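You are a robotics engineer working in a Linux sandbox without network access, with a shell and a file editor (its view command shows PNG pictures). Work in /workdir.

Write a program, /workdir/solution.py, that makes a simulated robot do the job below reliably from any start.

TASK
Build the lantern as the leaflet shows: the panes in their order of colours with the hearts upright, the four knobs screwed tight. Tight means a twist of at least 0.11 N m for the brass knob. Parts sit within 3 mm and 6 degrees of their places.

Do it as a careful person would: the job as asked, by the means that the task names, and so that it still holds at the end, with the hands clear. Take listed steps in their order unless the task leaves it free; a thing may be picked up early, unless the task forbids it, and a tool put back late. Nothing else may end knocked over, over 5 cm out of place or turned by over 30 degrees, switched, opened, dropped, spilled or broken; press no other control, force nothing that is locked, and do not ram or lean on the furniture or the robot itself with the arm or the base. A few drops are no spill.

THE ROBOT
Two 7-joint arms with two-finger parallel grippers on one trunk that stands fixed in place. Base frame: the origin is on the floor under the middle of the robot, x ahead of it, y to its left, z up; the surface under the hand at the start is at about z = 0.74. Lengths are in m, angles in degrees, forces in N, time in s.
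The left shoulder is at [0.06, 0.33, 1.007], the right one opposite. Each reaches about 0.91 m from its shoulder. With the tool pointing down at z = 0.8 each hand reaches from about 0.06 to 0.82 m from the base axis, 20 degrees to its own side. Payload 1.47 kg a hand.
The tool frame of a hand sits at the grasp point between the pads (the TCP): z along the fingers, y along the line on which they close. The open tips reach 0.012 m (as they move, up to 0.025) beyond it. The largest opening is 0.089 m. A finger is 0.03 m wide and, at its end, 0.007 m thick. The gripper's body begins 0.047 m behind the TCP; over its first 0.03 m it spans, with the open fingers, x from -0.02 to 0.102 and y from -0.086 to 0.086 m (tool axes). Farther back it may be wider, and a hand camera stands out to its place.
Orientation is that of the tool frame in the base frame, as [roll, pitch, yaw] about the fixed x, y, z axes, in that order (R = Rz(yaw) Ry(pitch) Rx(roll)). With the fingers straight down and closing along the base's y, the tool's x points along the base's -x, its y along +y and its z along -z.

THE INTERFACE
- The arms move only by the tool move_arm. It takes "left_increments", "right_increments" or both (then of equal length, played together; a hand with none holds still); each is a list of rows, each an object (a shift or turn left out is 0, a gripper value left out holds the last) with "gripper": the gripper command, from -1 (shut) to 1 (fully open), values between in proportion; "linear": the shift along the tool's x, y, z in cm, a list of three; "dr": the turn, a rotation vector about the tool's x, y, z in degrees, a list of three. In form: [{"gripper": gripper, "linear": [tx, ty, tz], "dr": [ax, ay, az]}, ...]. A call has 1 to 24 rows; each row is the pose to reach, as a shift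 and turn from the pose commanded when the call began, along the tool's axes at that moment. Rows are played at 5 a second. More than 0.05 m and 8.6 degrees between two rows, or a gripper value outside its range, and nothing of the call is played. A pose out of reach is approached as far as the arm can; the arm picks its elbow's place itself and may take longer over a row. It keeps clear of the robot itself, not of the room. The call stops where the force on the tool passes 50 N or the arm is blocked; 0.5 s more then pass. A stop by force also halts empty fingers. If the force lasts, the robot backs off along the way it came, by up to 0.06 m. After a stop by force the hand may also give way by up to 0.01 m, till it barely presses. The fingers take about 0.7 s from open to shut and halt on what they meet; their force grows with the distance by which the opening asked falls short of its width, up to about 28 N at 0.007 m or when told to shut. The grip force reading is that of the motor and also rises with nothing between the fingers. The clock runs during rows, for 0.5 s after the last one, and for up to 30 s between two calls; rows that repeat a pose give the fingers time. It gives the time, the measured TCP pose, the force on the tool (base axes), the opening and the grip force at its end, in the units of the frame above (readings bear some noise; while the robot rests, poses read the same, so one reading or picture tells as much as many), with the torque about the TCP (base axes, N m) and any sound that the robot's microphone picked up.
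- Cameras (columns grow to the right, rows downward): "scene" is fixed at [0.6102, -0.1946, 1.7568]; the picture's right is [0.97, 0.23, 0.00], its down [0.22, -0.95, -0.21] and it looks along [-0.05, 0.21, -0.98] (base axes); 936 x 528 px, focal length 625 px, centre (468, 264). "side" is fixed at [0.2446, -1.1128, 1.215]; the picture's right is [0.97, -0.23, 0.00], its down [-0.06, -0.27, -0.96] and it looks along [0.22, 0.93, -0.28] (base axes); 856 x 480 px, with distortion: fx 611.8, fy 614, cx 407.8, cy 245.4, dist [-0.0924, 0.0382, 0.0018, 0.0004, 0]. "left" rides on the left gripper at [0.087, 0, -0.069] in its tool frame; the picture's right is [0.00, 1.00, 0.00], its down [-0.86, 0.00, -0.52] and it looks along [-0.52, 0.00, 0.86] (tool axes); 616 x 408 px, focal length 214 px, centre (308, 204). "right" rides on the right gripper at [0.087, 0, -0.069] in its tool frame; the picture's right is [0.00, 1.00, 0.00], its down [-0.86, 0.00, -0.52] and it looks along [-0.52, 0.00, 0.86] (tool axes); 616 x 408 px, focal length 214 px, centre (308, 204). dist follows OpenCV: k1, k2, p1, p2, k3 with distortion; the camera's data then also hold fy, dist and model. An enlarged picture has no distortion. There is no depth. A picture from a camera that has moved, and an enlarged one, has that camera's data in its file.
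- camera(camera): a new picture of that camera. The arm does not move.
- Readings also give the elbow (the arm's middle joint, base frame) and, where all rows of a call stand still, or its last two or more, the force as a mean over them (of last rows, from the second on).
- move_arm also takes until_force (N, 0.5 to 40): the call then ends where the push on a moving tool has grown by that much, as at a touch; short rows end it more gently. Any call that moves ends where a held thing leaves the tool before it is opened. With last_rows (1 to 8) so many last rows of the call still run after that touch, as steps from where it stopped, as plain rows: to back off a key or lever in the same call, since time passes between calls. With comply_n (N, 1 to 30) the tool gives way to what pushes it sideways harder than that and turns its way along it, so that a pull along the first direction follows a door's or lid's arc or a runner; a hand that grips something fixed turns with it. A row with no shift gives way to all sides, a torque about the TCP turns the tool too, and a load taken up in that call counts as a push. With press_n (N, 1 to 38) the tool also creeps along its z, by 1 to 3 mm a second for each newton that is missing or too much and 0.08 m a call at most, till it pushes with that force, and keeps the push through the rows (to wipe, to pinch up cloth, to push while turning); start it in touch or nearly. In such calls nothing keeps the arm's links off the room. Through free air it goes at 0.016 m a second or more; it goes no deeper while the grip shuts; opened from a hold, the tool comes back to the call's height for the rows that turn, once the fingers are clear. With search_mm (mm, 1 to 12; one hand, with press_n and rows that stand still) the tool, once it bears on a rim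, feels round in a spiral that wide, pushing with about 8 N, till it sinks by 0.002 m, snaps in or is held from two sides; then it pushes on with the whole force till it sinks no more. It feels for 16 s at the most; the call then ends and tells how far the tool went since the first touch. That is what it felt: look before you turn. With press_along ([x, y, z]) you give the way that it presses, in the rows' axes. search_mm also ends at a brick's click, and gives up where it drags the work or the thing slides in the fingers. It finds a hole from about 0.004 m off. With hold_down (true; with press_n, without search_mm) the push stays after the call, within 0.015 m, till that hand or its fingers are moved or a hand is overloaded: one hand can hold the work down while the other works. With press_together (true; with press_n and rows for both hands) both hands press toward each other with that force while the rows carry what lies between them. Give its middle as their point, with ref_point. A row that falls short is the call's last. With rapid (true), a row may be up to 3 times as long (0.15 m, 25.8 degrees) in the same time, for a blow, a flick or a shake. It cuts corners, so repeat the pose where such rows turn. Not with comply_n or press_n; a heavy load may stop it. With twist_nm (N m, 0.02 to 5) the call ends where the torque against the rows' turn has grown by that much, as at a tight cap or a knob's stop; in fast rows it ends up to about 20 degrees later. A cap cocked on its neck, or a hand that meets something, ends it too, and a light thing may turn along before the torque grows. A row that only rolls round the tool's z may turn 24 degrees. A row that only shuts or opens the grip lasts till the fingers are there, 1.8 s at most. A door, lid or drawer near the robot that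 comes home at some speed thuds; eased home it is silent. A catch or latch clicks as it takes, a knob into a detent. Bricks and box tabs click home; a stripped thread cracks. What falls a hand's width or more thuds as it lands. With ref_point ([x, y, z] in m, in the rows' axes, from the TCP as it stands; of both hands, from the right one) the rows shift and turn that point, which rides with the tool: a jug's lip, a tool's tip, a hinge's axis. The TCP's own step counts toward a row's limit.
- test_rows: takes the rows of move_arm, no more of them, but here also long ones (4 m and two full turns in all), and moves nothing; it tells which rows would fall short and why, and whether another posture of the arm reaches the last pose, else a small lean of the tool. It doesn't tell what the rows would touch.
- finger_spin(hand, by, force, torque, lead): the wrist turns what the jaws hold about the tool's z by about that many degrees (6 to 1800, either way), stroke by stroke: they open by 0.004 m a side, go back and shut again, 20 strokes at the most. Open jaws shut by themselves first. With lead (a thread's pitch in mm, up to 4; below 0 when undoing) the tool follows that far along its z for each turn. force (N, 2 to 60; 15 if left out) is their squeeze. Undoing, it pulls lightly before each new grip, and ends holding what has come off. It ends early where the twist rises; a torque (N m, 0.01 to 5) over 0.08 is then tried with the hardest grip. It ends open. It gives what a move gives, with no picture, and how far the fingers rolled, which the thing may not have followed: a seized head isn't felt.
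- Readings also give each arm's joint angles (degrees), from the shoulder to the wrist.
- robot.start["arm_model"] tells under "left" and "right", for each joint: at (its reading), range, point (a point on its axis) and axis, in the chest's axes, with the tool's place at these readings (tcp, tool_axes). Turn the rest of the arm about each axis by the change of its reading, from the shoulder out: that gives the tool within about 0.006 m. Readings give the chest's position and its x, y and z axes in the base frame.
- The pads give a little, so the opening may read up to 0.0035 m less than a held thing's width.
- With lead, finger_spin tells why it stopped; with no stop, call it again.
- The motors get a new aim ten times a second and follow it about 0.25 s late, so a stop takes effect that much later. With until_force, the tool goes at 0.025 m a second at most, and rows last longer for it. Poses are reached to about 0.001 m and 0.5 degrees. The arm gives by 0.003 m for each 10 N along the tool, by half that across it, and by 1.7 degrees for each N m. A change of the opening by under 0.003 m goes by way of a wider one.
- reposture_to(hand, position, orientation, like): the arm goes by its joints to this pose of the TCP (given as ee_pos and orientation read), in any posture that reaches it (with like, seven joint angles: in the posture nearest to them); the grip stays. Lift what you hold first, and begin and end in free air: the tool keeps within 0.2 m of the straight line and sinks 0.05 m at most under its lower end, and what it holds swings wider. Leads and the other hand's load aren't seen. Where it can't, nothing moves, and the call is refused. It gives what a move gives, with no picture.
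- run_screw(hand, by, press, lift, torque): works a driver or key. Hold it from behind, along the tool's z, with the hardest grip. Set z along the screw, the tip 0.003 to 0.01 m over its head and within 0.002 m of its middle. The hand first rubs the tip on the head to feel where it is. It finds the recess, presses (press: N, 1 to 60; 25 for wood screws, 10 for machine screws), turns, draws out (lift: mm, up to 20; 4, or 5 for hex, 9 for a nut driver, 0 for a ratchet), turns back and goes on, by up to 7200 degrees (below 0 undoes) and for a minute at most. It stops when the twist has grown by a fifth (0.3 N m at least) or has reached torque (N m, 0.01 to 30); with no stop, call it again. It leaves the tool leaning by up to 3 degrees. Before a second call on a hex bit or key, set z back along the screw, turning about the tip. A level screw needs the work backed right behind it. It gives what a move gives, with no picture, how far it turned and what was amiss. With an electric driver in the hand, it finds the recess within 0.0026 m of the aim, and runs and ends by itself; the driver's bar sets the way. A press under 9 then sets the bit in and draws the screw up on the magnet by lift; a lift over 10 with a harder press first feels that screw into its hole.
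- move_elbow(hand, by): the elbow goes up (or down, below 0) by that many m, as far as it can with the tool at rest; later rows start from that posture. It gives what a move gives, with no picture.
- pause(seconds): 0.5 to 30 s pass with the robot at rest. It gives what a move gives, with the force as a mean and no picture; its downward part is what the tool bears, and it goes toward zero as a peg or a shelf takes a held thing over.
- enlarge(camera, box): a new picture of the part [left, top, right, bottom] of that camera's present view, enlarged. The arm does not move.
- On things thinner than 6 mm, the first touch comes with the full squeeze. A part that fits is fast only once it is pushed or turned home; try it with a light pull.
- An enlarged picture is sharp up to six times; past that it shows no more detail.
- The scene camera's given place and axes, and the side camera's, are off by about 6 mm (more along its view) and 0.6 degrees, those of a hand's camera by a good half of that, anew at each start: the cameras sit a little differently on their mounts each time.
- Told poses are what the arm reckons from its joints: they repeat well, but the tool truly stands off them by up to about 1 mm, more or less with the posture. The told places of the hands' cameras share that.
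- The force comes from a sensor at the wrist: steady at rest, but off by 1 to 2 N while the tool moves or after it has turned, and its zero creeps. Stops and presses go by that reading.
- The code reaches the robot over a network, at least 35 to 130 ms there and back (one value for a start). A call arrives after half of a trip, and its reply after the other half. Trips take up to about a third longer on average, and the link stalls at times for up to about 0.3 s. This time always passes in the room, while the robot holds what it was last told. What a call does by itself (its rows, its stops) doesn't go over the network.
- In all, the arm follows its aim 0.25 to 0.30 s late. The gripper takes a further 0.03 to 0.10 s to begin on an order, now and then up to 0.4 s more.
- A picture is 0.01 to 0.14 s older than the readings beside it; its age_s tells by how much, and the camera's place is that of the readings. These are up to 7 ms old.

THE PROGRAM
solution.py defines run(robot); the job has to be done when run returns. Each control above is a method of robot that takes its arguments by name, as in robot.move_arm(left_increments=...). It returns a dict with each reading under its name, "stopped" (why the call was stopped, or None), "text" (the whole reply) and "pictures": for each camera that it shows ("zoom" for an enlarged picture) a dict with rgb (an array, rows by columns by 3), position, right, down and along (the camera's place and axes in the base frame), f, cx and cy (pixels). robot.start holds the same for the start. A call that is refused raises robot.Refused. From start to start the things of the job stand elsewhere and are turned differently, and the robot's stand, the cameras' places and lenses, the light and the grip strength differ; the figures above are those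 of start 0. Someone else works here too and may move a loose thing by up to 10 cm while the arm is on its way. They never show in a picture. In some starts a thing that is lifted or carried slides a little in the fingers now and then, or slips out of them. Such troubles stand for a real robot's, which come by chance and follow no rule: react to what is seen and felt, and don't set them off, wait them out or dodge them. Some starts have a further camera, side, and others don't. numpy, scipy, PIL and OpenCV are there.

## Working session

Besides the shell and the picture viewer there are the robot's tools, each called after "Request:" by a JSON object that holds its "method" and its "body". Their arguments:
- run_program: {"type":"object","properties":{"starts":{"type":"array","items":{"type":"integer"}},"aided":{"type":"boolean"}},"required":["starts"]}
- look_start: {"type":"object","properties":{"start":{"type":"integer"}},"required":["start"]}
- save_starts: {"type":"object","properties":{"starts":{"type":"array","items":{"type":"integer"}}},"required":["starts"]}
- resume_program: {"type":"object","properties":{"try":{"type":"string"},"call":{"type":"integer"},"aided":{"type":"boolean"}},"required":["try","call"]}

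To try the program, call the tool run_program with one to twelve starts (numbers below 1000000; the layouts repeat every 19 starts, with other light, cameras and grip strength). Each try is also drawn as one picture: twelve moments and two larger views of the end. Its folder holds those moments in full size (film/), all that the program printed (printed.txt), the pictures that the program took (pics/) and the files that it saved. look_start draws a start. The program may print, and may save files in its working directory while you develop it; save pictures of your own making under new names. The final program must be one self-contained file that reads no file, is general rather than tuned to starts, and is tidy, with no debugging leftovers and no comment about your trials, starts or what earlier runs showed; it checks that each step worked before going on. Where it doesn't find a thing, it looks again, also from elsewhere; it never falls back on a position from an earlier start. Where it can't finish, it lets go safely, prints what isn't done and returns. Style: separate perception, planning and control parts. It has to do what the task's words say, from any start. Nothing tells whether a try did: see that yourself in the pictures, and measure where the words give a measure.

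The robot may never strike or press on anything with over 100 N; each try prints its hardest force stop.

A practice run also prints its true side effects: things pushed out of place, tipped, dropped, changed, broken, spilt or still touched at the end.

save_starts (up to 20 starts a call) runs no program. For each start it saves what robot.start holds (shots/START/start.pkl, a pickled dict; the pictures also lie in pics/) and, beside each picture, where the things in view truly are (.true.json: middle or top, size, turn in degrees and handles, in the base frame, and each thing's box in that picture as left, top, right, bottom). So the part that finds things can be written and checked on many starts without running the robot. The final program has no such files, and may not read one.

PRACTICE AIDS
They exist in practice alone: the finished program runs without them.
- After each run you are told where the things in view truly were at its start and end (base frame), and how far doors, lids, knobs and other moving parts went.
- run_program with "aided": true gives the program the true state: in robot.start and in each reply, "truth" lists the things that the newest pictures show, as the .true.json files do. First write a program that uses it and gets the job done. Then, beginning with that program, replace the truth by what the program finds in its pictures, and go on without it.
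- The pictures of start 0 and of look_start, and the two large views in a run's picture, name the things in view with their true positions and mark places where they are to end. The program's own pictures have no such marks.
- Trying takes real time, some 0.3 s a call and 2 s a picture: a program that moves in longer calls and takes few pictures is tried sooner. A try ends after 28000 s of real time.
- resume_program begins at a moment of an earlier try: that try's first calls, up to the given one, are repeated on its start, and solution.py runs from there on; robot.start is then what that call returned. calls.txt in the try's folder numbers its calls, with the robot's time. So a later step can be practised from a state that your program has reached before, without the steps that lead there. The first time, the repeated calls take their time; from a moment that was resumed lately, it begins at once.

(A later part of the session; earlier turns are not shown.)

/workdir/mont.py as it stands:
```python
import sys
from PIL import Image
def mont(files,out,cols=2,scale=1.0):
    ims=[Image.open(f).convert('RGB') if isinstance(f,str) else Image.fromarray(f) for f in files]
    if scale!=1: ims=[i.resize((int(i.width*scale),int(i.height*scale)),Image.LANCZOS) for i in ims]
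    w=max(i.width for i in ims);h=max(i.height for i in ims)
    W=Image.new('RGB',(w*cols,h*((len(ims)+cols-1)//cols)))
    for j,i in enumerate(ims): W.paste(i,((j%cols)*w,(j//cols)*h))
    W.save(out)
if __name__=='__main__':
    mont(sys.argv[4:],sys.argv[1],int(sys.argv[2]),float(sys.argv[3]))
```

```bash
cd /workdir; cat src/50_skills.py src/55_fitting.py
```

```text
# ======================================================================================================================
# Control: looking, picking, carrying and setting down
# ======================================================================================================================

# A held thing: its shape, its pose in the tool frame, the grasp and the pose it was taken from.
Load = namedtuple("Load", "shape in_tool grasp origin")

LEANS = (0, 10, -10, 20, -20, 30, -30)


class Lost(Trouble):
    """A part is not where it was believed to be."""


class Worker:
    """The robot at its bench. One hand works at a time, while the other waits beside the robot."""

    def __init__(self, robot):
        self.link, self.bench = Link(robot), Bench()
        self.hands = {side: Hand(self.link, side) for side in SIDES}
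        self.cameras = {side: HandCamera(self.link, hand) for side, hand in self.hands.items()}
        self.scene = SceneCamera(self.link)
        self.side = self.load = None

    @property
    def hand(self):
        return self.hands[self.side]

    @property
    def camera(self):
        return self.cameras[self.side]

    @property
    def readiness(self):
        return {side: (hand.roll, 0 if side == self.side else 2) for side, hand in self.hands.items()}

    # Moving about

    def hang(self, tool):
        """How far the fingertips, the camera or the load reach under the TCP."""
        things = [Thing(gripper_shape(20 * MM), tool), Thing(HAND_CAMERA, tool)]
        if self.load:
            things.append(Thing(self.load.shape, tool @ self.load.in_tool))
        return tool[2, 3] - min(apply(thing.pose, box_corners(*box))[:, 2].min()
                                for thing in things for box in thing.shape.bulk)

    def lofty(self, pose):
        """A pose over the given one from which the arm may swing by its joints."""
        pose = tool_down((*pose[:2, 3], max(pose[2, 3], 0.99)), yaw_of(pose))
        return within_reach(self.side, pose, 50 * MM)

    def park(self):
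        if self.side:
            self.travel(self.lofty(self.hand.aim), rest=0)
            self.hand.swing_to(parking_pose(self.side))
            self.side = None

    def travel(self, goal, side=None, opening=None, rest=2):
        """Bring a hand, the working one if none is named, over everything to the goal."""
        if side not in (None, self.side):
            self.park()
            self.side = side
            self.hand.swing_to(self.lofty(goal))
        elif not self.load and self.hand.elbow_swing > 45 and apart(self.hand.aim, goal) > 0.1 and rest:
            self.travel(self.lofty(self.hand.aim), rest=0)
            self.hand.swing_to(self.lofty(goal))
        start = self.hand.aim
        route = plan_route(self.bench, self.side, start, goal, max(self.hang(start), self.hang(goal)))
        self.expect_free(self.hand.go(*route, step=STEADY if self.load else BRISK, rest=rest, opening=opening))

    def expect_free(self, stopped):
        self.check_load()
        if stopped:
            raise Trouble(f"the {self.side} hand was stopped: {stopped}")

    def check_load(self):
        """Raise Lost if the held thing has left the fingers."""
        if self.load and ("left the tool" in (self.link.readings.get("stopped") or "")
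                          or self.hand.opening < self.load.grasp.width - 3.5 * MM):
            shape, self.load = self.load.shape, None
            raise Lost(f"the {shape.name} slipped out of the fingers")

    def rise(self):
        """Straight up, till the hand and its load are over everything."""
        aim = self.hand.aim
        z = max(aim[2, 3], self.bench.skyline + self.hang(aim))
        self.travel(within_reach(self.side, at_height(aim, z)))

    # Looking

    def viewpoints(self, side, thing, yaw):
        """Tool poses over the thing from which it is seen well, those about 40 degrees off that yaw first."""
        others, rated = self.bench.things(but=[thing]), []
        obstacles = boxes_of(others)
        for turn, back in itertools.product(range(-160, 181, 20), (0, 60 * MM)):
            pose = tool_down((thing.middle[0] - back, thing.middle[1], self.bench.skyline + 30 * MM), yaw + turn)
            pose = within_reach(side, pose)
            roll = wrist_roll(side, pose)
            if abs(roll) < MOST_ROLL and room_for_hand(pose, 50 * MM, obstacles) > 12 * MM:
                seen = Outline(self.cameras[side].foreseen(pose, 40 * MM), thing, others).share_seen
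                detour = abs(roll - self.hands[side].roll) + abs(roll - wrap(yaw - azimuth(side, pose[:3, 3])))
                rated.append((3 * (1 - seen) + abs(abs(turn) - 40) / 40 + detour / 300 + 5 * back, pose))
        return [pose for _, pose in sorted(rated, key=lambda option: option[0])]

    def locate(self, thing, side, yaw, opening):
        """Look at a loose part from near by and correct its pose. Returns the view that showed it."""
        others, poses = self.bench.things(but=[thing]), self.viewpoints(side, thing, yaw)
        elsewhere = [pose for pose in poses if abs(wrap(yaw_of(pose) - yaw_of(poses[0]))) > 70]
        for pose in poses[:1] + elsewhere[:1]:
            self.travel(pose, side, opening)
            view = self.camera.view([thing], 22 * MM)
            found = refind(view, thing, others, 18 * MM)
            if found:
                thing.pose, thing.support = found.pose, found.support
                return view
        self.bench.loose.remove(thing)
        raise Lost(f"the {thing.shape.name} is not where it was seen")

    def track_lantern(self, view, others=()):
        """Correct the lantern's place by the view. Returns its parts as seen, with the view's own error in height."""
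        bench = self.bench
        seen = fit_lantern(view, bench.lantern, [*bench.things(but=bench.lantern), *others])
        if not seen:
            raise Lost("the lantern is not where it was seen")
        on_table = upright(*seen[0].pose[:2, 3], TABLE_Z, yaw_of(seen[0].pose)) @ inverse(seen[0].pose)
        bench.lantern = [thing.carried(on_table) for thing in seen]
        return seen

    def look_at_lantern(self):
        view = self.camera.view(self.bench.lantern, 8 * MM)
        return view, self.track_lantern(view)

    # Picking and setting down

    def take(self, thing, plan):
        """Pick a loose part up; plan(thing) gives the transfer. Returns the transfer that was begun."""
        transfer = plan(thing)
        first = self.locate(thing, transfer.side, yaw_of(transfer.pick), transfer.grasp.opening)
        transfer = plan(thing)
        if transfer is None:
            raise Trouble(f"the {thing.shape.name} can't be taken as planned")
        clear = thing.corners[:, 2].max() + 12 * MM + self.hang(transfer.pick)
        over = within_reach(transfer.side, at_height(transfer.pick, clear), 0)
        self.travel(over, transfer.side, transfer.grasp.opening)

        others = self.bench.things(but=[thing])
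        views, spreads = [first, self.camera.view([thing], 8 * MM)], resting(thing.shape, 0.5 * MM, 1.0)
        seen = with_grooves(views, thing, others, spreads) if thing.shape is POST else fit(views, [thing], spreads, others)[0]
        if support(views[1], seen, others) < LIKELY:
            raise Trouble(f"the {thing.shape.name} has moved")
        held_at = apply(transfer.pick, (0, 0, 10 * MM))
        motion = seen.pose @ inverse(thing.pose)
        turn, thing.pose = yaw_of(motion), seen.pose
        if abs(turn) > 20:
            raise Trouble(f"the {thing.shape.name} is turned otherwise than it seemed")
        pick = moved(transfer.pick, (apply(motion, held_at) - held_at) * (1, 1, 0), (0, 0, turn))
        self.close_on(pick, transfer.grasp)

        self.bench.loose.remove(thing)
        in_tool = raised(pick @ inverse(transfer.grasp.pose), pick[2, 3] - self.hand.pose[2, 3])
        self.load = Load(thing.shape, inverse(pick) @ in_tool, transfer.grasp, pick @ inverse(transfer.grasp.pose))
        self.expect_free(self.hand.go(within_reach(self.side, raised(pick, 26 * MM), 0), step=GENTLE))
        return transfer

    def close_on(self, pick, grasp):
        """Go down to the pose with open fingers and shut them; open and come back up if that doesn't feel right."""
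        hand, over = self.hand, within_reach(self.side, at_height(pick, self.hand.aim[2, 3]), 0)
        self.expect_free(hand.settle_at(over))
        if hand.feel_toward(pick, 6, 5 * MM) and hand.pose[2, 3] > pick[2, 3] + 1.5 * MM:
            hand.go(over, step=GENTLE)
            raise Lost("the fingers met something on their way down")
        hand.go(hand.aim, opening=0.0, rest=2)
        if abs(hand.opening - grasp.width) > 3 * MM:
            width = hand.opening
            hand.grip(max(grasp.opening, width + 6 * MM))
            hand.go(over, step=GENTLE)
            raise Lost(f"the fingers shut to {width / MM:.0f} mm instead of {grasp.width / MM:.0f}")

    def measure_load(self, view):
        """Find out how the load truly sits in the fingers."""
        tool = self.hand.pose
        held = fit_in_hand(view, self.load.shape, tool, self.load.in_tool, self.bench.things())
        self.load = self.load._replace(in_tool=inverse(tool) @ held.pose)
        return held

    def tool_for(self, pose):
        """The tool pose that puts the load at that pose."""
        return pose @ inverse(self.load.in_tool)

    @property
    def load_pose(self):
        return self.hand.pose @ self.load.in_tool

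    def lower_onto(self, z):
        """Let the load down till it bears. Returns how far over that height its foot has come to rest."""
        self.hand.feel_toward(raised(self.hand.aim, z - self.load_pose[2, 3] + 6 * MM), 4, 5 * MM)
        self.check_load()
        self.hand.feel_toward(raised(self.hand.aim, max(z - self.load_pose[2, 3] - 3 * MM, -12 * MM)), 4, 1.5 * MM)
        self.check_load()
        return self.load_pose[2, 3] - z

    def let_go(self):
        opening, self.load = self.load.grasp.opening, None
        self.hand.grip(opening)
        self.rise()

    def set_down(self, pose):
        """Stand the load at that pose on the table or in its holder, where it is a loose part again."""
        shape = self.load.shape
        self.travel(within_reach(self.side, self.tool_for(raised(pose, 30 * MM)), 0))
        self.measure_load(self.camera.view([Thing(shape, self.load_pose)], 10 * MM))
        self.expect_free(self.hand.settle_at(within_reach(self.side, self.tool_for(raised(pose, 26 * MM)), 0)))
        self.lower_onto(pose[2, 3])
        thing = Thing(shape, pose, 1.0)
        self.bench.loose.append(thing)
        self.let_go()
        return thing

    def put_aside(self, thing, sides, near, kept_clear=()):
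        """Move a loose part to a free place near that point, where those hands reach it."""
        def plan(thing):
            return plan_transfer(self.bench, thing, goals, 30 * MM, self.readiness, LEANS)

        for room in (60 * MM, 45 * MM, 30 * MM):
            places = handy_places(free_places(self.bench, thing, room, kept_clear), sides, near)
            goals = [upright(*place) for place in places]
            if plan(thing):
                transfer = self.take(thing, plan)
                return self.set_down(transfer.place @ inverse(transfer.grasp.pose))
        raise Trouble(f"there is no way to move the {thing.shape.name}")
# ======================================================================================================================
# Control: fitting the parts together
# ======================================================================================================================

TOUCH = 2.2
HOPS = [(0, 0), *circle((0, 0), 1.3 * MM, 6)]
SIDE_STEPS = [offset * MM for offset in (0, 0.6, -0.6, 1.2, -1.2, 1.8, -1.8)]
PANE_SLANT = 4.5
THREAD_PITCH, KNOB_MOUTH = 0.8 * MM, 2 * MM
SEATING_TWIST, TIGHT_TWIST = 0.09, 0.2


def enters(worker, pose, depth):
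    """Let the load down from just over the pose to that depth under it. Comes back up if it meets something."""
    hand, start = worker.hand, worker.tool_for(raised(pose, 2.5 * MM))
    worker.expect_free(hand.settle_at(start, worker.load.in_tool[:3, 3]))
    blocked = hand.feel_toward(worker.tool_for(raised(pose, -depth)), TOUCH, 1.2 * MM)
    worker.check_load()
    if blocked:
        worker.expect_free(hand.go(start, step=GENTLE))
    return not blocked


def seat(worker, goal):
    """Let a load that has entered down to its place."""
    for _ in range(3):
        if worker.lower_onto(goal[2, 3]) < 4.5 * MM:
            return
        worker.expect_free(worker.hand.go(raised(worker.hand.aim, 2 * MM), step=GENTLE, rest=1))
    raise Trouble(f"the {worker.load.shape.name} sticks on its way down")


def thread_on(worker, slot, goal):
    """A post or the roof frame onto the rods, or the tea light into its ring."""
    for hop in HOPS:
        if enters(worker, moved(goal, (*hop, slot.entry)), min(4.5 * MM, 0.6 * slot.entry)):
            return seat(worker, goal)
    raise Trouble(f"the {slot.name} doesn't go in")


def slide_in(worker, goal, near, far):
    """A pane into the grooves whose bottoms end at those two points, one lower corner after the other.

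    Slanted in its own plane, the pane has to meet only one groove at a time, and has play along its width.
    """
    hand = worker.hand
    along = unit((near - far) * (1, 1, 0))
    across = np.cross((0, 0, 1), along)
    way = np.sign(goal[:3, 0] @ along)
    corner = np.array([way * PANE_WIDTH / 2, 0, 0])

    def tool_at(point, swing=0.0):
        """The slanted pane with its low corner at the point and its other end swung aside by that much."""
        level = upright(*point, bearing(way * along) - math.degrees(swing / PANE_WIDTH))
        return worker.tool_for(level @ rigid(turn=(0, way * PANE_SLANT, 0)) @ rigid(-corner))

    def tried(start, end, leading):
        worker.expect_free(hand.settle_at(start, apply(worker.load.in_tool, leading), 0.3 * MM))
        blocked = hand.feel_toward(end, TOUCH, 1.0 * MM)
        worker.check_load()
        if blocked:
            worker.expect_free(hand.go(start, step=GENTLE))
        return not blocked

    up, drop = np.array([0, 0, MM]), PANE_WIDTH * math.sin(math.radians(PANE_SLANT)) / MM
    for offset in SIDE_STEPS:
        mouth = near + offset * across - 2 * MM * along
        if tried(tool_at(mouth + 2.5 * up), tool_at(mouth - 3.5 * up), corner):
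            break
    else:
        raise Trouble("the pane's first corner doesn't find its groove")
    inside = mouth + along * ((far - mouth) @ along + PANE_WIDTH + 0.8 * MM)
    end = inside - (drop + 3.5) * up - 0.7 * MM * along
    for swing in SIDE_STEPS:
        if tried(tool_at(inside - (drop - 2) * up, swing), tool_at(end, swing), -corner):
            break
    else:
        raise Trouble("the pane's second corner doesn't find its groove")
    middle = (near + far) / 2 + (offset + swing / 2) * across - 20 * up
    level = upright(*middle, bearing(way * along) - math.degrees(swing / PANE_WIDTH))
    worker.expect_free(hand.go(worker.tool_for(level), step=4 * MM, until_force=8))
    seat(worker, goal)


def start_knob(worker, slot, goal):
    """Set the knob on its rod, give it a first turn and try it with a light pull."""
    hand, top = worker.hand, goal[2, 3] + slot.entry
    for hop in HOPS:
        start = worker.tool_for(moved(goal, (*hop, slot.entry + 2 * MM)))
        worker.expect_free(hand.settle_at(start))
        touched = hand.feel_toward(raised(start, -7.5 * MM), TOUCH, 1.2 * MM)
        worker.check_load()
        if touched and worker.load_pose[2, 3] < top - 0.4 * KNOB_MOUTH:
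            break
        worker.expect_free(hand.go(start, step=GENTLE))
    else:
        raise Trouble("the knob doesn't go onto its rod")
    resting_at = hand.pose[2, 3]
    hand.go(at_height(hand.aim, resting_at - 1.5 * MM), step=GENTLE)
    roll_on(hand, hand.roll + MOST_ROLL, ROW_ROLL, SEATING_TWIST)
    worker.check_load()
    turned = at_height(hand.aim, resting_at - THREAD_PITCH)
    hand.go(turned, step=GENTLE, rest=2)
    slack = hand.force[2]
    hand.go(raised(turned, 1.5 * MM), step=GENTLE, rest=2)
    pull = slack - hand.force[2]
    worker.expect_free(hand.go(turned, step=GENTLE))
    if pull < 1.5:
        raise Trouble("the knob's thread hasn't caught")


def roll_on(hand, angle, pace, twist):
    """Turn clockwise about the tool's axis, by that pace a row. Returns whether that twist ended the turn."""
    poses = [hand.aim @ rigid(turn=(0, 0, share * angle)) for share in eased(angle / pace)]
    return bool(hand.play(poses, twist_nm=twist))


def wind_back(hand, opening, sink):
    """Open, roll back as far as the wrist goes, follow the knob down by that much and take hold again."""
    hand.grip(opening)
    position = hand.aim[:3, 3]
    back = tool_down(position, azimuth(hand.side, position) + MOST_ROLL)
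    hand.go(back, raised(back, -sink))
    if abs(hand.grip(0.0) - KNOB_WIDTH) > 3 * MM:
        raise Lost("the fingers have lost the knob")


def screw_down(hand, opening):
    """Turn the held knob, stroke by stroke, till it meets the roof frame."""
    for _ in range(12):
        wind_back(hand, opening, 0.9 * THREAD_PITCH)
        if roll_on(hand, hand.roll + MOST_ROLL, ROW_ROLL, SEATING_TWIST):
            return
    raise Trouble("the knob turns without getting tight")


def tighten(hand, opening):
    pass
```

```bash
cd /workdir; cat src/60_job.py dev/log.py dev/tight.py dev/common.py
```

```text
# ======================================================================================================================
# The job
# ======================================================================================================================

class Job:
    def __init__(self, robot):
        self.worker = Worker(robot)
        self.bench, self.steps = self.worker.bench, leaflet_steps()

    def missing(self, shape):
        return sum(slot.shape is shape and slot.name not in self.bench.built for slot in self.steps)

    # Getting to know the table

    def get_ready(self):
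        """Find the base, learn the cameras' mounts from it, and find everything else."""
        worker, bench = self.worker, self.bench
        worker.park()
        view = worker.scene.view()
        sighting = find_base_roughly(view, table_places(table_outline(view), 5 * MM), 5 * MM, 15 * MM)
        if not sighting:
            raise Trouble("the base was not found")
        bench.base = Thing(BASE, upright(*sighting.pose[:2, 3], TABLE_Z, wrap(yaw_of(sighting.pose), 90)))
        for side in reversed(SIDES):
            self.calibrate_hand(side)
        change, _ = calibrate([view], [sighting], SceneCamera.MOUNT_SPREADS, bench.base, 0.3 * MM)
        worker.scene.mount, view = worker.scene.mount @ change, view.remounted(change)
        bench.table = table_outline(view)
        bench.leaflet = find_leaflet(view, bench.table)
        self.take_stock(view)

    def calibrate_hand(self, side):
        worker, bench, camera = self.worker, self.bench, self.worker.cameras[side]
        views, sightings = [], []
        for roll in HANDEDNESS[side] * np.array([130, 10, -110]):
            middle = bench.base.pose[:3, 3]
            yaw = azimuth(side, middle) + roll
            pose = tool_down((*(middle - 25 * MM * toward(yaw + 60))[:2], bench.skyline + 45 * MM), yaw)
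            worker.travel(within_reach(side, pose, 15 * MM), side, WIDEST, rest=3)
            if camera.white is None:
                camera.white = camera.view().white
            doubt = 15 * MM if sightings else 40 * MM
            view = camera.view([bench.base], doubt)
            sighting = find_base_roughly(view, places_near(bench.base.pose, doubt, 3 * MM), 3 * MM, 5 * MM)
            if not sighting:
                raise Lost("the base is not where it was seen")
            sighting = turned_like(sighting, bench.base.pose)
            bench.base = Thing(BASE, upright(*sighting.pose[:2, 3], TABLE_Z, yaw_of(sighting.pose)))
            views.append(view)
            sightings.append(sighting)
        change, base = calibrate(views, sightings, HandCamera.MOUNT_SPREADS, bench.base, 10 * MM)
        if base.support < SURE:
            raise Trouble(f"the views of the {side} camera don't agree")
        camera.mount, bench.base = camera.mount @ change, base

    def take_stock(self, view):
        """Find all loose parts, and the holders under them, in a view of the whole table."""
        bench = self.bench
        bench.loose = []

        def find(shape, step, count):
            places = table_places(bench.table, step, [thing for thing in (bench.leaflet, bench.base) if thing])
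            return find_standing(view, shape, places, step, bench.things(but=bench.holders), count)[:count]

        def hold(holder):
            bench.holders = [thing for thing in bench.holders if thing.shape is not holder.shape] + [holder]

        if self.missing(ROOF):
            for roof in find(ROOF, 5 * MM, 1):
                bench.loose.append(roof)
                hold(Thing(REST, at_height(roof.pose, TABLE_Z)))
        stands = find(FULL_STAND, 4 * MM, 1) if self.missing(POST) == 4 else []
        if stands:
            hold(Thing(STAND, at_height(stands[0].pose, TABLE_Z)))
            bench.loose += [Thing(POST, stands[0].pose @ upright(*peg, POST.foot), stands[0].support)
                            for peg in rectangle(PEG_OFFSET, PEG_OFFSET)]
        for shape in (POST, *PANES.values(), KNOB, LIGHT)[len(stands):]:
            if self.missing(shape):
                bench.loose += find(shape, 3 * MM, self.missing(shape))
        panes = [thing for thing in bench.loose if thing.shape in PANES.values()]
        if len(panes) == 4:
            hold(rack_under(panes))
        for thing in bench.loose:
            thing.pose = at_height(thing.pose, TABLE_Z + thing.shape.foot)

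    def survey(self):
        self.worker.park()
        self.take_stock(self.worker.scene.view())

    def bring_base_near(self):
        """Slide the base by its ring to where both hands reach its rods."""
        worker, bench = self.worker, self.bench
        for _ in range(4):
            slide = plan_base_slide(bench)
            if np.allclose(slide.goal, bench.base.pose):
                return
            if not slide.in_the_way:
                break
            thing = slide.in_the_way[0]
            worker.put_aside(thing, ["left" if thing.shape is LIGHT else "right"], thing.middle, [slide.swept])
        transfer = plan_transfer(bench, bench.base, [bench.base.pose], 0.1, worker.readiness)
        if transfer is None:
            return
        over = within_reach(transfer.side, at_height(transfer.pick, bench.skyline + 25 * MM))
        worker.travel(over, transfer.side, transfer.grasp.opening)
        hold = inverse(bench.base.pose) @ transfer.pick
        worker.look_at_lantern()
        worker.expect_free(worker.hand.go(raised(bench.base.pose @ hold, 20 * MM), step=STEADY))
        worker.close_on(bench.base.pose @ hold, transfer.grasp)
        worker.hand.go(slide.goal @ hold, step=5 * MM, until_force=8)
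        bench.base = Thing(BASE, at_height(worker.hand.aim @ inverse(hold), TABLE_Z))
        worker.hand.grip(transfer.grasp.opening)
        worker.rise()
        worker.look_at_lantern()
        if apart(bench.base.pose, slide.goal) > 10 * MM:
            raise Trouble("the base didn't slide all the way")

    # The leaflet's steps

    def fetch(self, slot):
        """Pick up a part for the slot, moving it to a handier place first if need be. Returns the transfer."""
        worker, bench = self.worker, self.bench
        tilts = (0,) if slot.shape in (KNOB, LIGHT) else LEANS

        def plan(thing):
            return plan_transfer(bench, thing, [bench.place_of(slot)], slot.entry + SIGHTING_GAP, worker.readiness,
                                 tilts, None if slot.shape in (KNOB, LIGHT) else bench.base.pose[:3, 3])

        parts = [thing for thing in bench.loose if thing.shape is slot.shape]
        if not parts:
            raise Lost(f"no {slot.shape.name} is in sight")
        rated = [(transfer.cost, thing) for thing, transfer in zip(parts, map(plan, parts)) if transfer]
        if rated:
            return worker.take(min(rated, key=lambda option: option[0])[1], plan)
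        place = bench.place_of(slot)[:3, 3]
        sides = [side for side in ("right", "left") if reach_margin(side, tool_down(place + (0, 0, 0.06), 0)) > 5 * MM]
        thing = worker.put_aside(parts[0], sides[:1], parts[0].middle)
        if not plan(thing):
            raise Trouble(f"no hand can bring the {slot.name} to its place")
        return worker.take(thing, plan)

    def sight(self, slot, in_base):
        """Hold the load over its place and see both in one picture. Returns the view, the lantern and the load."""
        worker, bench = self.worker, self.bench
        goal = bench.base.pose @ in_base
        over = at_height(goal, max(goal[2, 3] + slot.entry + SIGHTING_GAP, TABLE_Z + ROD_TOP + 10 * MM))
        if slot.shape in PANES.values():
            over = moved(over, 14 * MM * over[:3, 1] * np.sign(over[:3, 1] @ (SHOULDERS[worker.side] - over[:3, 3])))
        worker.travel(within_reach(worker.side, worker.tool_for(over)), rest=3)
        view = worker.camera.view([*bench.lantern, Thing(slot.shape, worker.load_pose)], 5 * MM)
        held = worker.measure_load(view)
        return view, worker.track_lantern(view, [held]), held

    def install(self, slot):
        worker, bench = self.worker, self.bench
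        transfer = self.fetch(slot)
        place = transfer.place
        if slot.shape is KNOB:
            place = tool_down(place[:3, 3], azimuth(worker.side, place[:3, 3]) + MOST_ROLL)
        in_base = inverse(bench.base.pose) @ place @ inverse(transfer.grasp.pose)
        for tries_left in (2, 1, 0):
            view, lantern, held = self.sight(slot, in_base)
            goal = lantern[0].pose @ in_base
            try:
                if slot.shape is KNOB:
                    start_knob(worker, slot, goal)
                elif slot.shape in PANES.values():
                    slide_in(worker, goal, *find_grooves(view, lantern, goal, [held]))
                else:
                    thread_on(worker, slot, goal)
                break
            except Trouble:
                if not tries_left or not worker.load:
                    raise
        bench.built[slot.name] = Thing(slot.shape, bench.place_of(slot))
        if slot.shape is KNOB:
            screw_down(worker.hand, transfer.grasp.opening)
            tighten(worker.hand, transfer.grasp.opening)
        worker.let_go()
        self.inspect(slot)

    def inspect(self, slot):
        """See that the part sits in its place."""
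        view, lantern = self.worker.look_at_lantern()
        part = lantern[1 + list(self.bench.built).index(slot.name)]
        seen = fit([view], [part], resting(slot.shape, 2 * MM, 1.0), [thing for thing in lantern if thing is not part])[0]
        return inverse(part.pose) @ seen.pose, seen.support

    def persist(self, step, *arguments, tries=5):
        """Do a step, and after a trouble make the hand free, look around and do it again."""
        for tries_left in reversed(range(tries)):
            try:
                return step(*arguments)
            except Trouble as trouble:
                print(f"Trouble: {trouble}")
                if not tries_left:
                    raise
                if self.worker.load:
                    self.worker.set_down(self.worker.load.origin)
                if isinstance(trouble, Lost) and self.bench.table is not None:
                    self.survey()

    def build(self):
        for side, hand in self.worker.hands.items():
            hand.swing_to(parking_pose(side))
        self.persist(self.get_ready)
        self.persist(self.bring_base_near)
        for slot in self.steps:
            if slot.name not in self.bench.built:
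                self.persist(self.install, slot)
        self.worker.park()


def run(robot):
    job = Job(robot)
    try:
        job.build()
    except Trouble as trouble:
        print(f"Not done: {trouble}")
import pickle, time, traceback, os
np.set_printoptions(precision=1,suppress=True,linewidth=200)
_LOG=open('log.txt','w'); _G={'n':0,'calls':0,'views':{}}
def L(*a):
    w=_G.get('w'); print('%4.0f #%d'%(w.link.readings['time'] if w else 0,_G['calls']),*a,file=_LOG,flush=True)
def P6(p): return '[%.1f %.1f %.1f|%.1f %.1f %.1f]'%(*(p[:3,3]*1000),*lean_of(p)[:2],yaw_of(p))
def D6(p): return '[%.2f %.2f %.2f|%.2f %.2f %.2f]'%(*(p[:3,3]*1000),*turn_of(p))
def TH(t): return 'None' if t is None else '%s %s %.2f'%(t.shape.name,P6(t.pose),t.support)
def hook(owner,name,after=None,before=None):
    f=owner[name] if isinstance(owner,dict) else getattr(owner,name)
    def g(*a,**k):
        if before: before(*a,**k)
        r=f(*a,**k)
        if after: after(r,*a,**k)
        return r
    owner.__setitem__(name,g) if isinstance(owner,dict) else setattr(owner,name,g)
def _call(r,link,control,**k):
    _G['calls']+=1
    if r.get('truth') and r.get('pictures'): _G['truth']=r['truth']
    t=r.get('text','')
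    for word in('thud','crack','click'):
        if word in t: L('SOUND',word)
    if r.get('stopped') and 'as much as was asked' not in r['stopped']: L('STOP',r['stopped'][:150])
def _view(v,cam,*a,**k):
    n=_G['n']=_G['n']+1; name='v%03d'%n; v.cache['name']=name
    cv2.imwrite(name+'.png',v.rgb[...,::-1]); w=_G['w']; h=getattr(cam,'hand',None)
    _G['views'][name]=dict(picture={k:v.picture[k] for k in('f','cx','cy')},pose=v.pose,white=v.white,tool=h and h.pose,opening=h and h.opening,side=h and h.side,truth=_G.get('truth'),
        things=[(t.shape.name,t.pose) for t in w.bench.things()],nl=len(w.bench.lantern),table=w.bench.table,load=w.load and (w.load.shape.name,w.load.in_tool))
    pickle.dump(_G['views'],open('views.pkl','wb'))
def _state(job,*a,**k):
    w,b=job.worker,job.bench; pk=lambda t:t and (t.shape.name,t.pose)
    pickle.dump(dict(side=w.side,aims={s:h.aim for s,h in w.hands.items()},cams={s:(c.mount,c.white,c.seat) for s,c in w.cameras.items()},scene=w.scene.mount,table=b.table,leaflet=pk(b.leaflet),base=pk(b.base),
        holders=[pk(t) for t in b.holders],loose=[pk(t) for t in b.loose],built={k:pk(t) for k,t in b.built.items()}),open('state%d.pkl'%_G['calls'],'wb'))
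    L('=====',*[getattr(x,'name',getattr(x,'__name__','')) for x in a])
VN=lambda v:v.cache.get('name')
hook(Worker,'__init__',lambda r,w,*a:_G.update(w=w))
hook(Link,'call',_call); hook(HandCamera,'view',_view); hook(SceneCamera,'view',_view); hook(Job,'persist',None,_state)
_ti=Trouble.__init__
Trouble.__init__=lambda s,*a:(_ti(s,*a),L('TROUBLE',*a))[0]
_g=globals()
hook(_g,'calibrate',lambda r,*a:L('calib',D6(r[0]),TH(r[1])))
hook(_g,'refind',lambda r,v,t,*a:L('refind',VN(v),TH(r),'' if r is None else (r.pose-t.pose)[:3,3]*1000))
hook(_g,'fit_lantern',lambda r,v,l,*a:L('lantern',VN(v),r and D6(inverse(l[0].pose)@r[0].pose),r and ' '.join('%.2f'%t.support for t in r)))
hook(_g,'fit_in_hand',lambda r,v,sh,tool,it,*a:L('inhand',VN(v),'d',(inverse(tool)@r.pose-it)[:3,3]*1000,turn_of(inverse(tool)@r.pose@inverse(it)),'%.2f'%r.support))
hook(_g,'find_grooves',lambda r,v,l,p,*a:L('grooves',*[apply(inverse(p),x)*1000 for x in r]))
hook(_g,'plan_base_slide',lambda r,b:L('slide',P6(r.goal),[t.shape.name for t in r.in_the_way]))
hook(_g,'roll_on',lambda r,h,a,*k:L('roll',r,'%.0f -> j7 %.0f z %.1f'%(a,h.roll,h.pose[2,3]*1000),'F',h.force,'tw',h.twist))
hook(Job,'take_stock',lambda r,j,*a:L('stock','; '.join('%s %.0f %.0f %.2f'%(t.shape.name[:5],*(t.pose[:2,3]*1000),t.support) for t in j.bench.loose)))
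hook(Hand,'feel_toward',lambda r,h,p,f,s:L('  feel',r,'off',(h.pose-p)[:3,3]*1000,'F',h.force,'w %.1f'%(h.opening*1000)))
hook(Hand,'settle_at',lambda r,h,p,pt=(0,0,0),*a:L('  settle',(apply(h.pose,pt)-apply(p,pt))*1000))
hook(Worker,'take',lambda r,w,t,*a:L('took',r.side,TH(t),'cost %.1f w %.1f j3 %.0f'%(r.cost,w.hand.opening*1000,w.hand.elbow_swing)))
hook(Job,'inspect',lambda r,*a:r and L('inspect',D6(r[0]),'%.2f'%r[1]))
_run=run
def run(robot):
    try: _run(robot)
    except Exception: L(traceback.format_exc()); print(traceback.format_exc()[-600:])
def tighten(hand,opening):
    if hand.roll<-60: wind_back(hand,opening,0)
    _G['k']=_G.get('k',0)+1
    hand.grip(opening); hand.go(hand.aim,rest=2); L('free tw',hand.twist,hand.force); hand.grip(0)
    hand.go(raised(hand.aim,-.004*(_G['k']%2)),rest=2); L('press',hand.force,hand.twist); r=[]
    for i in range(10):
        hand.go(hand.aim@rigid(turn=(0,0,3))); r.append(hand.twist)
    L('twists',r,hand.force); hand.go(raised(hand.aim,.004*(_G['k']%2)))
import sys,glob,pickle,time
sys.path.insert(0,'/workdir')
from mont import mont
for _f in sorted(glob.glob('/workdir/src/*.py')): exec(compile(open(_f).read(),_f,'exec'))
np.set_printoptions(precision=2,suppress=True,linewidth=200)
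SH={'lantern base':BASE,'grooved post':POST,'roof frame':ROOF,'brass knob':KNOB,'battery tea light':LIGHT,**{c+' pane':s for c,s in PANES.items()}}
def truth_things(tr): return [Thing(SH[t['name']],upright(*t['centre'][:2],t['foot_top_z'][0],t['yaw'])) for t in tr if t['name'] in SH]
def loadrun(d):
    o=pickle.load(open(d+'/out.pkl','rb'))
    for k,v in o.items():
        if k not in('truth','start'): v['rgb']=cv2.imread(f'{d}/{k}.png')[...,::-1].copy()
    return o
def V_(P,white=None,change=np.eye(4)): return View(P,told_pose(P)@change,white,[Thing(gripper_shape(P["opening"]),P["tool"])] if "tool" in P else [])
def mosaic(o):
    P=dict(o['scene']); P['rgb']=np.vstack([np.hstack([o[f't{i}{j}']['rgb'] for i in range(3)]) for j in range(3)]); P['f']*=3; P['cx']*=3; P['cy']*=3; return P
def draw(view,things,others=(),im=None):
    im=view.rgb.copy() if im is None else im
    for t in things:
        for u in Outline(view,t,[*things,*others]).pixels: cv2.circle(im,tuple(int(a) for a in np.round(u*16)),10,(0,255,255),-1,cv2.LINE_AA,4)
    return im
def err(t,T):
    c=[u for u in T if u.shape is t.shape]
    if not c: return None
    u=min(c,key=lambda u:apart(u.pose,t.pose)); return np.r_[(t.pose-u.pose)[:3,3]*1000,wrap(yaw_of(t.pose)-yaw_of(u.pose),t.shape.symmetry or 1e-9)].round(1)
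import json
def truth_bench(s):
    T={}
    for f in glob.glob(f'shots/{s}/pics/*.true.json'):
        d=json.load(open(f)); d=d if isinstance(d,list) else d['things']
        for t in d: T[(t['name'],tuple(t['centre']))]=t
    A=truth_things(T.values()); b=Bench(); b.base=[t for t in A if t.shape is BASE][0]; b.base=turned_like(b.base,np.eye(4)); b.loose=[t for t in A if t.shape is not BASE]
    PP=[t for t in A if t.shape is POST]; r=[t for t in A if t.shape is ROOF][0]
    b.holders=[Thing(STAND,upright(*np.mean([x.pose[:2,3] for x in PP],0),.74,yaw_of(PP[0].pose))),rack_under([t for t in A if 'pane' in t.shape.name]),Thing(REST,at_height(r.pose,.74))]
    return b
```

```bash
cd /workdir; grep -v "^ *[0-9]* #[0-9]*   settle" runs/010_start3/log.txt | cut -c1-190 | head -170
```

```text
  14 #6 ===== get_ready
  40 #24 calib [-1.63 0.26 2.66|-0.48 -0.10 -0.25] base [594.9 24.0 740.0|-0.0 0.0 -0.1] 0.88
  70 #36 calib [0.45 1.94 -1.74|0.14 -0.19 -0.14] base [595.1 24.3 740.0|-0.0 0.0 -0.1] 0.87
  70 #36 calib [0.38 0.84 2.23|0.14 -0.45 0.05] base [595.1 24.3 740.0|-0.0 0.0 -0.2] 0.98
  70 #36 stock roof  539 346 0.99; post 612 229 0.92; post 553 217 0.92; post 565 158 0.92; post 624 170 0.92; blue  656 -144 0.71; green 562 -137 0.58; yello 517 -134 0.62; red p 604 -139 0
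  70 #36 ===== bring_base_near
  70 #36 slide [570.1 19.3 740.0|-0.0 0.0 -0.1] []
  93 #38 lantern v010 [0.06 -0.17 -0.15|0.02 -0.01 -0.04] 0.87
  98 #41   feel False off [-0.2 -0.1  0. ] F [-0.1  0.1  0.1] w 64.8
 105 #46 lantern v011 [1.00 0.53 -0.20|-0.01 -0.02 0.18] 0.88
 105 #46 ===== install back left post
 113 #51 refind v012 post [611.4 229.5 750.6|0.2 -0.2 -78.5] 0.94 [-0.7  0.4 -1.4]
 122 #55   feel False off [ 0.2 -0.8  0.3] F [0.2 0.1 0.1] w 37.6
 125 #57 took left post [612.5 228.9 752.3|0.3 -0.3 -78.4] 0.94 cost 1.4 w 19.9 j3 4
 132 #60 inhand v014 d [-1.6 -0.1 -0.6] [ 0.2  0.5 -0. ] 0.95
 132 #60 lantern v014 [0.12 0.50 -0.34|0.01 0.01 -0.07] 0.84
 139 #64   feel True off [-0.2  0.   2.6] F [-0.1 -0.2 -0.2] w 19.9
 146 #69   feel True off [0.2 0.8 3.7] F [-0.2 -0.4  0.1] w 19.9
 150 #72   feel False off [ 0.   0.1 -0.4] F [-0.4 -0.3  0.1] w 19.9
 156 #73   feel False off [0.  0.2 0.4] F [ 0.3  0.  -0.4] w 19.9
 158 #74   feel True off [ 0.1 -0.   2.9] F [0.1 0.1 0.5] w 19.9
 161 #77 lantern v015 [0.26 -0.16 -0.20|0.02 -0.04 -0.26] 0.92 0.93
 161 #77 inspect [-0.18 -2.81 -1.70|-0.47 0.07 -0.35] 0.97
 161 #77 ===== install back right post
 165 #79 refind v016 None 
 170 #81 refind v017 post [622.8 169.2 750.7|-0.0 0.4 -168.1] 0.95 [-1.1 -1.1 -1.3]
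 178 #85   feel False off [0.1 0.  0.1] F [-0.2  0.1  0. ] w 37.9
 181 #87 took left post [623.4 169.9 751.5|0.3 -0.3 -168.5] 0.95 cost 1.5 w 19.9 j3 3
 188 #90 inhand v019 d [-0.4 -0.  -0.8] [ 0.2  0.4 -0.1] 0.90
 188 #90 lantern v019 [-0.03 0.60 -0.74|0.04 -0.05 0.07] 0.89 0.00
 192 #92   feel False off [-0.3 -0.2 -0.1] F [ 0.1 -0.1  0. ] w 19.9
 198 #93   feel False off [ 0.3  0.2 -0.2] F [-0.1  0.  -0.3] w 19.9
 200 #94   feel True off [0.1 0.3 3.1] F [-0.2  0.1  0.7] w 19.9
 203 #97 lantern v020 [-0.04 -0.86 0.21|-0.07 -0.11 0.19] 0.83 0.98 0.93
 203 #97 inspect [1.29 -0.39 -1.19|-0.16 -0.03 -0.70] 0.94
 203 #97 ===== install front right post
 209 #99 refind v021 post [552.7 216.2 750.4|0.1 0.2 -78.5] 0.99 [-0.6 -1.1 -1.6]
 220 #103   feel False off [-0.1 -0.1 -0.4] F [0.  0.  0.3] w 37.9
 223 #105 took left post [553.4 217.3 750.4|0.8 -0.3 -78.5] 0.99 cost 1.1 w 19.9 j3 3
 228 #107 inhand v023 d [-2.   0.1 -0.8] [ 0.1  0.3 -0.1] 0.94
 228 #107 lantern v023 [0.37 0.66 0.58|-0.01 0.02 -0.14] 0.88 0.97 0.71
 233 #109   feel True off [-0.1  0.3  3. ] F [ 0.2 -0.1  0.2] w 19.9
 237 #112   feel True off [-0.1 -0.3  3.1] F [0.2 0.1 0.6] w 19.9
 243 #116   feel True off [ 0.5 -0.3  3.1] F [0.3 0.  0.5] w 19.9
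 247 #119   feel True off [0.2 0.  3.2] F [0.1 0.  0.1] w 19.9
 254 #124   feel False off [ 0.   0.1 -0.3] F [0.3 0.  0. ] w 19.9
 260 #125   feel False off [-0.5 -0.3 -0.1] F [ 0.2 -0.1 -0.2] w 19.9
 262 #126   feel False off [-0.4 -0.9  1.7] F [-1.2  0.1  2.1] w 19.9
 265 #129 lantern v024 [-0.17 -0.75 0.84|-0.07 -0.06 0.25] 0.89 0.99 0.89 0.98
 265 #129 inspect [-2.12 0.49 -2.58|0.31 -0.06 -0.09] 0.99
 265 #129 ===== install front left post
 268 #131 refind v025 post [564.3 157.4 750.4|0.4 0.0 11.8] 0.99 [-0.8 -1.  -1.6]
 277 #135   feel False off [0.4 0.4 0.2] F [-0.1  0.2  0.1] w 37.9
 280 #137 took left post [564.7 158.0 751.4|0.3 0.0 12.1] 0.99 cost 0.8 w 19.9 j3 1
 286 #140 inhand v027 d [-1.8  0.2 -0.6] [ 0.2  0.5 -0. ] 0.91
 286 #140 lantern v027 [0.45 0.37 0.24|-0.12 -0.01 0.16] 0.96 0.92 0.98 0.57
 291 #142   feel True off [0.3 0.3 2.7] F [0.2 0.5 0.6] w 19.9
 298 #147   feel True off [ 0.8 -0.2  3.3] F [0.1 0.  0.3] w 19.9
 302 #150   feel True off [0.3 0.2 3.4] F [ 0.3 -0.1  0.3] w 19.9
 310 #155   feel False off [-0.1 -0.6  0. ] F [ 0.3  0.2 -0.2] w 19.9
 315 #156   feel False off [ 0.2 -0.4  0.4] F [-0.2  0.1 -0.3] w 19.9
 317 #157   feel True off [ 0.3 -0.5  2.4] F [-0.4  0.3  0.5] w 19.9
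 320 #160 lantern v028 [-0.27 0.04 -0.12|-0.14 0.08 -0.12] 0.97 0.87 0.98 0.46 0.95
 320 #160 inspect [-1.48 0.51 -1.93|0.16 0.28 -0.30] 0.93
 320 #160 ===== install tea light
 324 #162 refind v029 tea light [457.2 166.6 739.9|0.2 0.2 0.0] 0.69 [-0.1  0.8 -0.1]
 332 #166   feel False off [ 0.6 -0.3 -0.4] F [-0.2  0.2 -0.1] w 51.2
 336 #168 took left tea light [457.3 166.8 740.4|1.2 0.0 0.0] 0.69 cost 1.3 w 36.7 j3 7
 340 #170 inhand v031 d [-0.6  0.4 -0.2] [ 0.  -0.8  0. ] 0.77
 340 #170 lantern v031 [-0.40 -0.28 -0.04|-0.18 0.03 -0.14] 0.88 0.79 0.81 0.62 0.85
 347 #172   feel False off [-0.1 -0.2 -0. ] F [-0.2 -0.1  0.1] w 36.7
 348 #173   feel False off [-0.5 -0.1  0.1] F [ 0.   0.1 -0.2] w 36.7
 350 #174   feel True off [ 0.3 -0.6  3.5] F [ 0.1  0.  -0.1] w 36.7
 354 #177 lantern v032 [0.26 -0.16 -0.06|-0.21 0.04 -0.00] 0.91 0.89 0.84 0.57 0.86 0.90
 354 #177 inspect [0.54 -0.60 0.42|0.00 -0.07 -0.00] 0.73
 354 #177 ===== install blue pane
 368 #184 refind v033 blue pane [655.8 -144.0 749.7|0.0 -0.3 87.3] 0.82 [-0.  -0.1 -0.3]
 376 #188   feel False off [0.1 0.1 0.1] F [0.  0.2 0. ] w 24.4
 379 #190 took right blue pane [655.2 -144.0 749.5|-0.1 0.1 87.4] 0.82 cost 1.3 w 4.8 j3 4
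 383 #192 inhand v035 d [ 0.8 -0.5 -0.8] [ 0.   0.5 -0.4] 0.85
 383 #192 lantern v035 [0.11 0.28 0.15|-0.00 0.02 0.22] 0.81 0.94 0.91 0.71 0.90 0.75
 383 #192 grooves [ 39.    0.2 100. ] [-39.1  -0.  100. ]
 391 #196   feel False off [-0.5  0.2 -0. ] F [ 0.  -0.1 -0.4] w 4.8
 398 #200   feel False off [0.1 0.3 0. ] F [ 0.2  0.  -0.3] w 4.8
 404 #202   feel False off [-0.  -0.1 -0. ] F [ 0.1 -0.1 -0.3] w 4.8
 406 #203   feel True off [0.3 0.1 3.6] F [ 0.1 -0.2  0.6] w 4.8
 408 #206 lantern v036 [0.15 -0.36 0.61|-0.16 0.02 -0.08] 0.71 0.99 0.84 0.77 0.91 0.81 0.97
 408 #206 inspect [-0.84 -0.46 0.91|0.01 -0.07 0.21] 1.00
 408 #206 ===== install green pane
 412 #208 refind v037 green pane [565.8 -139.3 749.5|0.2 -0.1 86.8] 0.89 [ 3.8 -2.3 -0.5]
 420 #212   feel False off [0.1 0.  0.1] F [ 0.1 -0.1  0.1] w 24.0
 423 #214 took right green pane [565.8 -139.1 748.9|0.2 0.0 87.2] 0.89 cost 2.7 w 4.8 j3 2
 428 #216 inhand v039 d [ 0.2 -0.5 -0.9] [-0.   0.1 -0.2] 0.98
 428 #216 lantern v039 [-0.66 0.19 -0.79|-0.08 0.11 0.04] 0.81 0.86 0.89 0.87 0.94 0.70 0.98
 428 #216 grooves [ 39.2   0.4 100. ] [-39.   -0.5 100. ]
 436 #220   feel False off [-0.1 -0.2 -0. ] F [ 0.2 -0.1 -0.5] w 4.8
 443 #224   feel False off [0.4 0.2 0.2] F [ 0.2  0.2 -0.4] w 4.8
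 449 #226   feel False off [-0.4 -0.7  0.2] F [ 0.1  0.2 -0.5] w 4.8
 450 #227   feel True off [ 0.2 -0.2  4.8] F [-0.1  0.1  0.1] w 4.8
 453 #230 lantern v040 [0.09 -0.59 -0.77|0.08 0.06 0.15] 0.81 0.68 0.95 0.16 0.78 0.60 0.90 1.00
 453 #230 inspect [-0.93 -0.05 1.41|-0.07 -0.09 0.16] 0.98
 453 #230 ===== install yellow pane
 457 #232 refind v041 yellow pane [519.4 -135.1 749.7|0.1 0.2 88.4] 0.64 [ 2.5 -0.8 -0.3]
 466 #237   feel False off [ 0.1 -0.1  0.2] F [0. 0. 0.] w 24.0
 470 #239 took right yellow pane [519.4 -136.8 749.3|0.1 0.4 87.5] 0.64 cost 1.1 w 4.8 j3 5
 475 #241 inhand v043 d [-0.  -0.6 -1. ] [-0.   0.  -0.2] 0.98
 475 #241 lantern v043 [0.00 0.61 -0.82|-0.04 0.06 0.11] 0.66 0.73 0.74 0.87 0.84 0.82 0.99 1.00
 475 #241 grooves [ 39.    0.2 100. ] [-39.6   0.4 100. ]
 483 #245   feel False off [ 0.1 -0.1 -0.2] F [ 0.  -0.1 -0.2] w 4.8
 487 #247   feel False off [-0.6 -0.  -0.3] F [ 0.2 -0.2 -0.4] w 4.8
 493 #249   feel False off [-0.4 -0.3  0.2] F [ 0.   0.1 -0.4] w 4.8
 495 #250   feel True off [-0.   0.   4.8] F [-0.2  0.   0.3] w 4.8
 497 #253 lantern v044 [0.12 0.00 -0.06|-0.07 0.08 -0.24] 0.73 0.80 0.91 0.83 0.45 0.81 0.95 0.52 0.88
 497 #253 inspect [1.97 0.08 2.03|0.21 0.05 -0.39] 1.00
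 497 #253 ===== install red pane
 501 #255 refind v045 red pane [608.1 -141.1 749.9|0.2 0.8 87.5] 0.84 [ 4.2 -2.  -0.1]
 510 #259   feel False off [ 0.7  0.1 -0.1] F [ 0.1 -0.1  0.2] w 24.0
 513 #261 took right red pane [609.4 -141.8 750.4|-0.1 0.2 87.7] 0.84 cost 0.9 w 4.8 j3 2
 517 #263 inhand v047 d [-0.5 -0.4 -0.5] [ 0.  -0.2 -0.5] 0.96
 517 #263 lantern v047 [0.37 0.25 0.16|-0.00 0.02 -0.16] 0.78 0.66 0.80 0.97 0.97 0.88 0.99 0.96 1.00
 517 #263 grooves [ 38.9  -0.1 100. ] [-38.7  -0.2 100. ]
 524 #266   feel False off [0.2 0.4 0.1] F [-0.1  0.1 -0.5] w 4.8
 530 #270   feel False off [-0.6 -0.4  0.1] F [ 0.   0.2 -0.4] w 4.8
 536 #272   feel False off [ 0.1 -0.3  0.1] F [-0.1  0.  -0.5] w 4.8
 538 #273   feel True off [ 0.4 -0.2  3.4] F [0.2 0.  0.6] w 4.8
 541 #276 lantern v048 [-0.06 -0.49 0.67|0.03 -0.01 -0.06] 0.72 0.49 0.68 0.93 0.77 0.67 0.98 0.46 0.89 0.95
 541 #276 inspect [-0.63 0.01 0.13|-0.01 0.03 -0.23] 0.98
 541 #276 ===== install roof frame
 553 #283 refind v049 roof frame [540.0 346.5 759.6|0.0 0.1 20.8] 0.99 [ 0.7  0.  -0.4]
 561 #287   feel False off [ 0.3 -0.3 -0.3] F [0.2 0.1 0.1] w 46.4
 564 #289 took left roof frame [540.0 346.3 760.1|0.2 0.6 20.9] 0.99 cost 2.3 w 30.7 j3 2
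 570 #291 inhand v051 d [-0.3  0.5 -0.1] [ 0.3  0.  -0.1] 0.94
 570 #291 lantern v051 None None
 570 #291 TROUBLE the lantern is not where it was seen
 576 #293 inhand v052 d [-0.1  0.1 -0.1] [-0.  0.  0.] 0.87
 583 #297   feel False off [-0.8 -0.3  0.2] F [ 0.  -0.2 -0.6] w 30.7
 585 #298   feel True off [-0.1 -0.3  3.9] F [ 0.  -0.1  0.4] w 30.7
 592 #312 stock roof  538 346 1.00; knob 471 -23 0.94; knob 618 -285 0.91; knob 637 -69 0.91; knob 469 -175 0.90
 602 #316 refind v054 roof frame [538.9 346.4 759.7|0.0 0.1 20.9] 0.99 [ 0.6 -0.  -0.3]
 610 #320   feel False off [ 0.4  0.5 -0.2] F [ 0.  -0.1  0.1] w 47.3
 613 #322 took left roof frame [538.9 346.2 760.0|0.2 0.4 20.9] 0.99 cost 2.3 w 30.7 j3 4
 618 #324 inhand v056 d [-0.3  0.5 -0.3] [0.1 0.2 0. ] 0.94
 618 #324 lantern v056 None None
 618 #324 TROUBLE the lantern is not where it was seen
 625 #326 inhand v057 d [-0.   0.3  0.1] [-0.1  0.1  0. ] 0.89
 629 #328   feel False off [-0.8 -0.1 -0.3] F [-0.2  0.1 -0.6] w 30.7
 631 #329   feel True off [-0.4  0.1  2.9] F [ 0.4 -0.2  0.1] w 30.7
 638 #343 stock roof  537 347 1.00; knob 471 -23 0.94; knob 618 -285 0.93; knob 637 -69 0.91; knob 468 -174 0.83
 648 #347 refind v059 roof frame [537.9 346.7 759.6|-0.0 0.1 20.9] 0.99 [ 0.5 -0.  -0.4]
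 656 #351   feel False off [-0.   0.2 -0.3] F [-0.2  0.1 -0.2] w 47.3
 659 #353 took left roof frame [538.1 346.6 760.1|0.3 0.4 20.9] 0.99 cost 2.3 w 30.7 j3 3
 664 #355 inhand v061 d [-0.5  0.5 -0.1] [0.1 0.2 0. ] 0.94
 664 #355 lantern v061 None None
 664 #355 TROUBLE the lantern is not where it was seen
 671 #357 inhand v062 d [-0.1  0.1 -0. ] [0.1 0.1 0. ] 0.89
 674 #359   feel False off [ 1.  -0.2 -0.1] F [ 0.1  0.  -0.7] w 30.7
 676 #360   feel True off [ 1.1 -0.3  3.6] F [-0.1  0.2  0.6] w 30.7
 684 #374 stock roof  538 347 1.00; knob 471 -23 0.96; knob 618 -284 0.94; knob 469 -175 0.89; knob 637 -69 0.84
 694 #378 refind v064 roof frame [538.9 346.7 759.6|-0.0 0.1 20.8] 0.99 [ 0.7 -0.2 -0.4]
 705 #384   feel False off [ 0.4  0.3 -0.4] F [-0.2 -0.1 -0.1] w 47.3
 708 #386 took left roof frame [539.1 346.6 759.9|0.1 0.4 20.7] 0.99 cost 2.3 w 30.7 j3 4
 714 #388 inhand v066 d [-0.6  0.5  0. ] [0.3 0.2 0.1] 0.92
 714 #388 lantern v066 None None
 714 #388 TROUBLE the lantern is not where it was seen
 720 #390 inhand v067 d [-0.   0.1  0.1] [0.1 0.1 0.1] 0.92
 724 #392   feel False off [0.2 0.  0.3] F [ 0.1 -0.2 -0.5] w 30.7
 726 #393   feel True off [ 0.4 -0.1  3.5] F [-0.1  0.1  0.3] w 30.7
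 734 #407 stock roof  538 348 0.99; knob 471 -23 0.94; knob 618 -285 0.93; knob 637 -69 0.91; knob 469 -175 0.89
 745 #411 refind v069 roof frame [539.0 347.4 759.5|-0.0 0.1 20.9] 0.98 [ 0.6 -0.2 -0.5]
 752 #415   feel False off [-0.   0.2 -0.6] F [ 0.  -0.2  0.4] w 47.3
```

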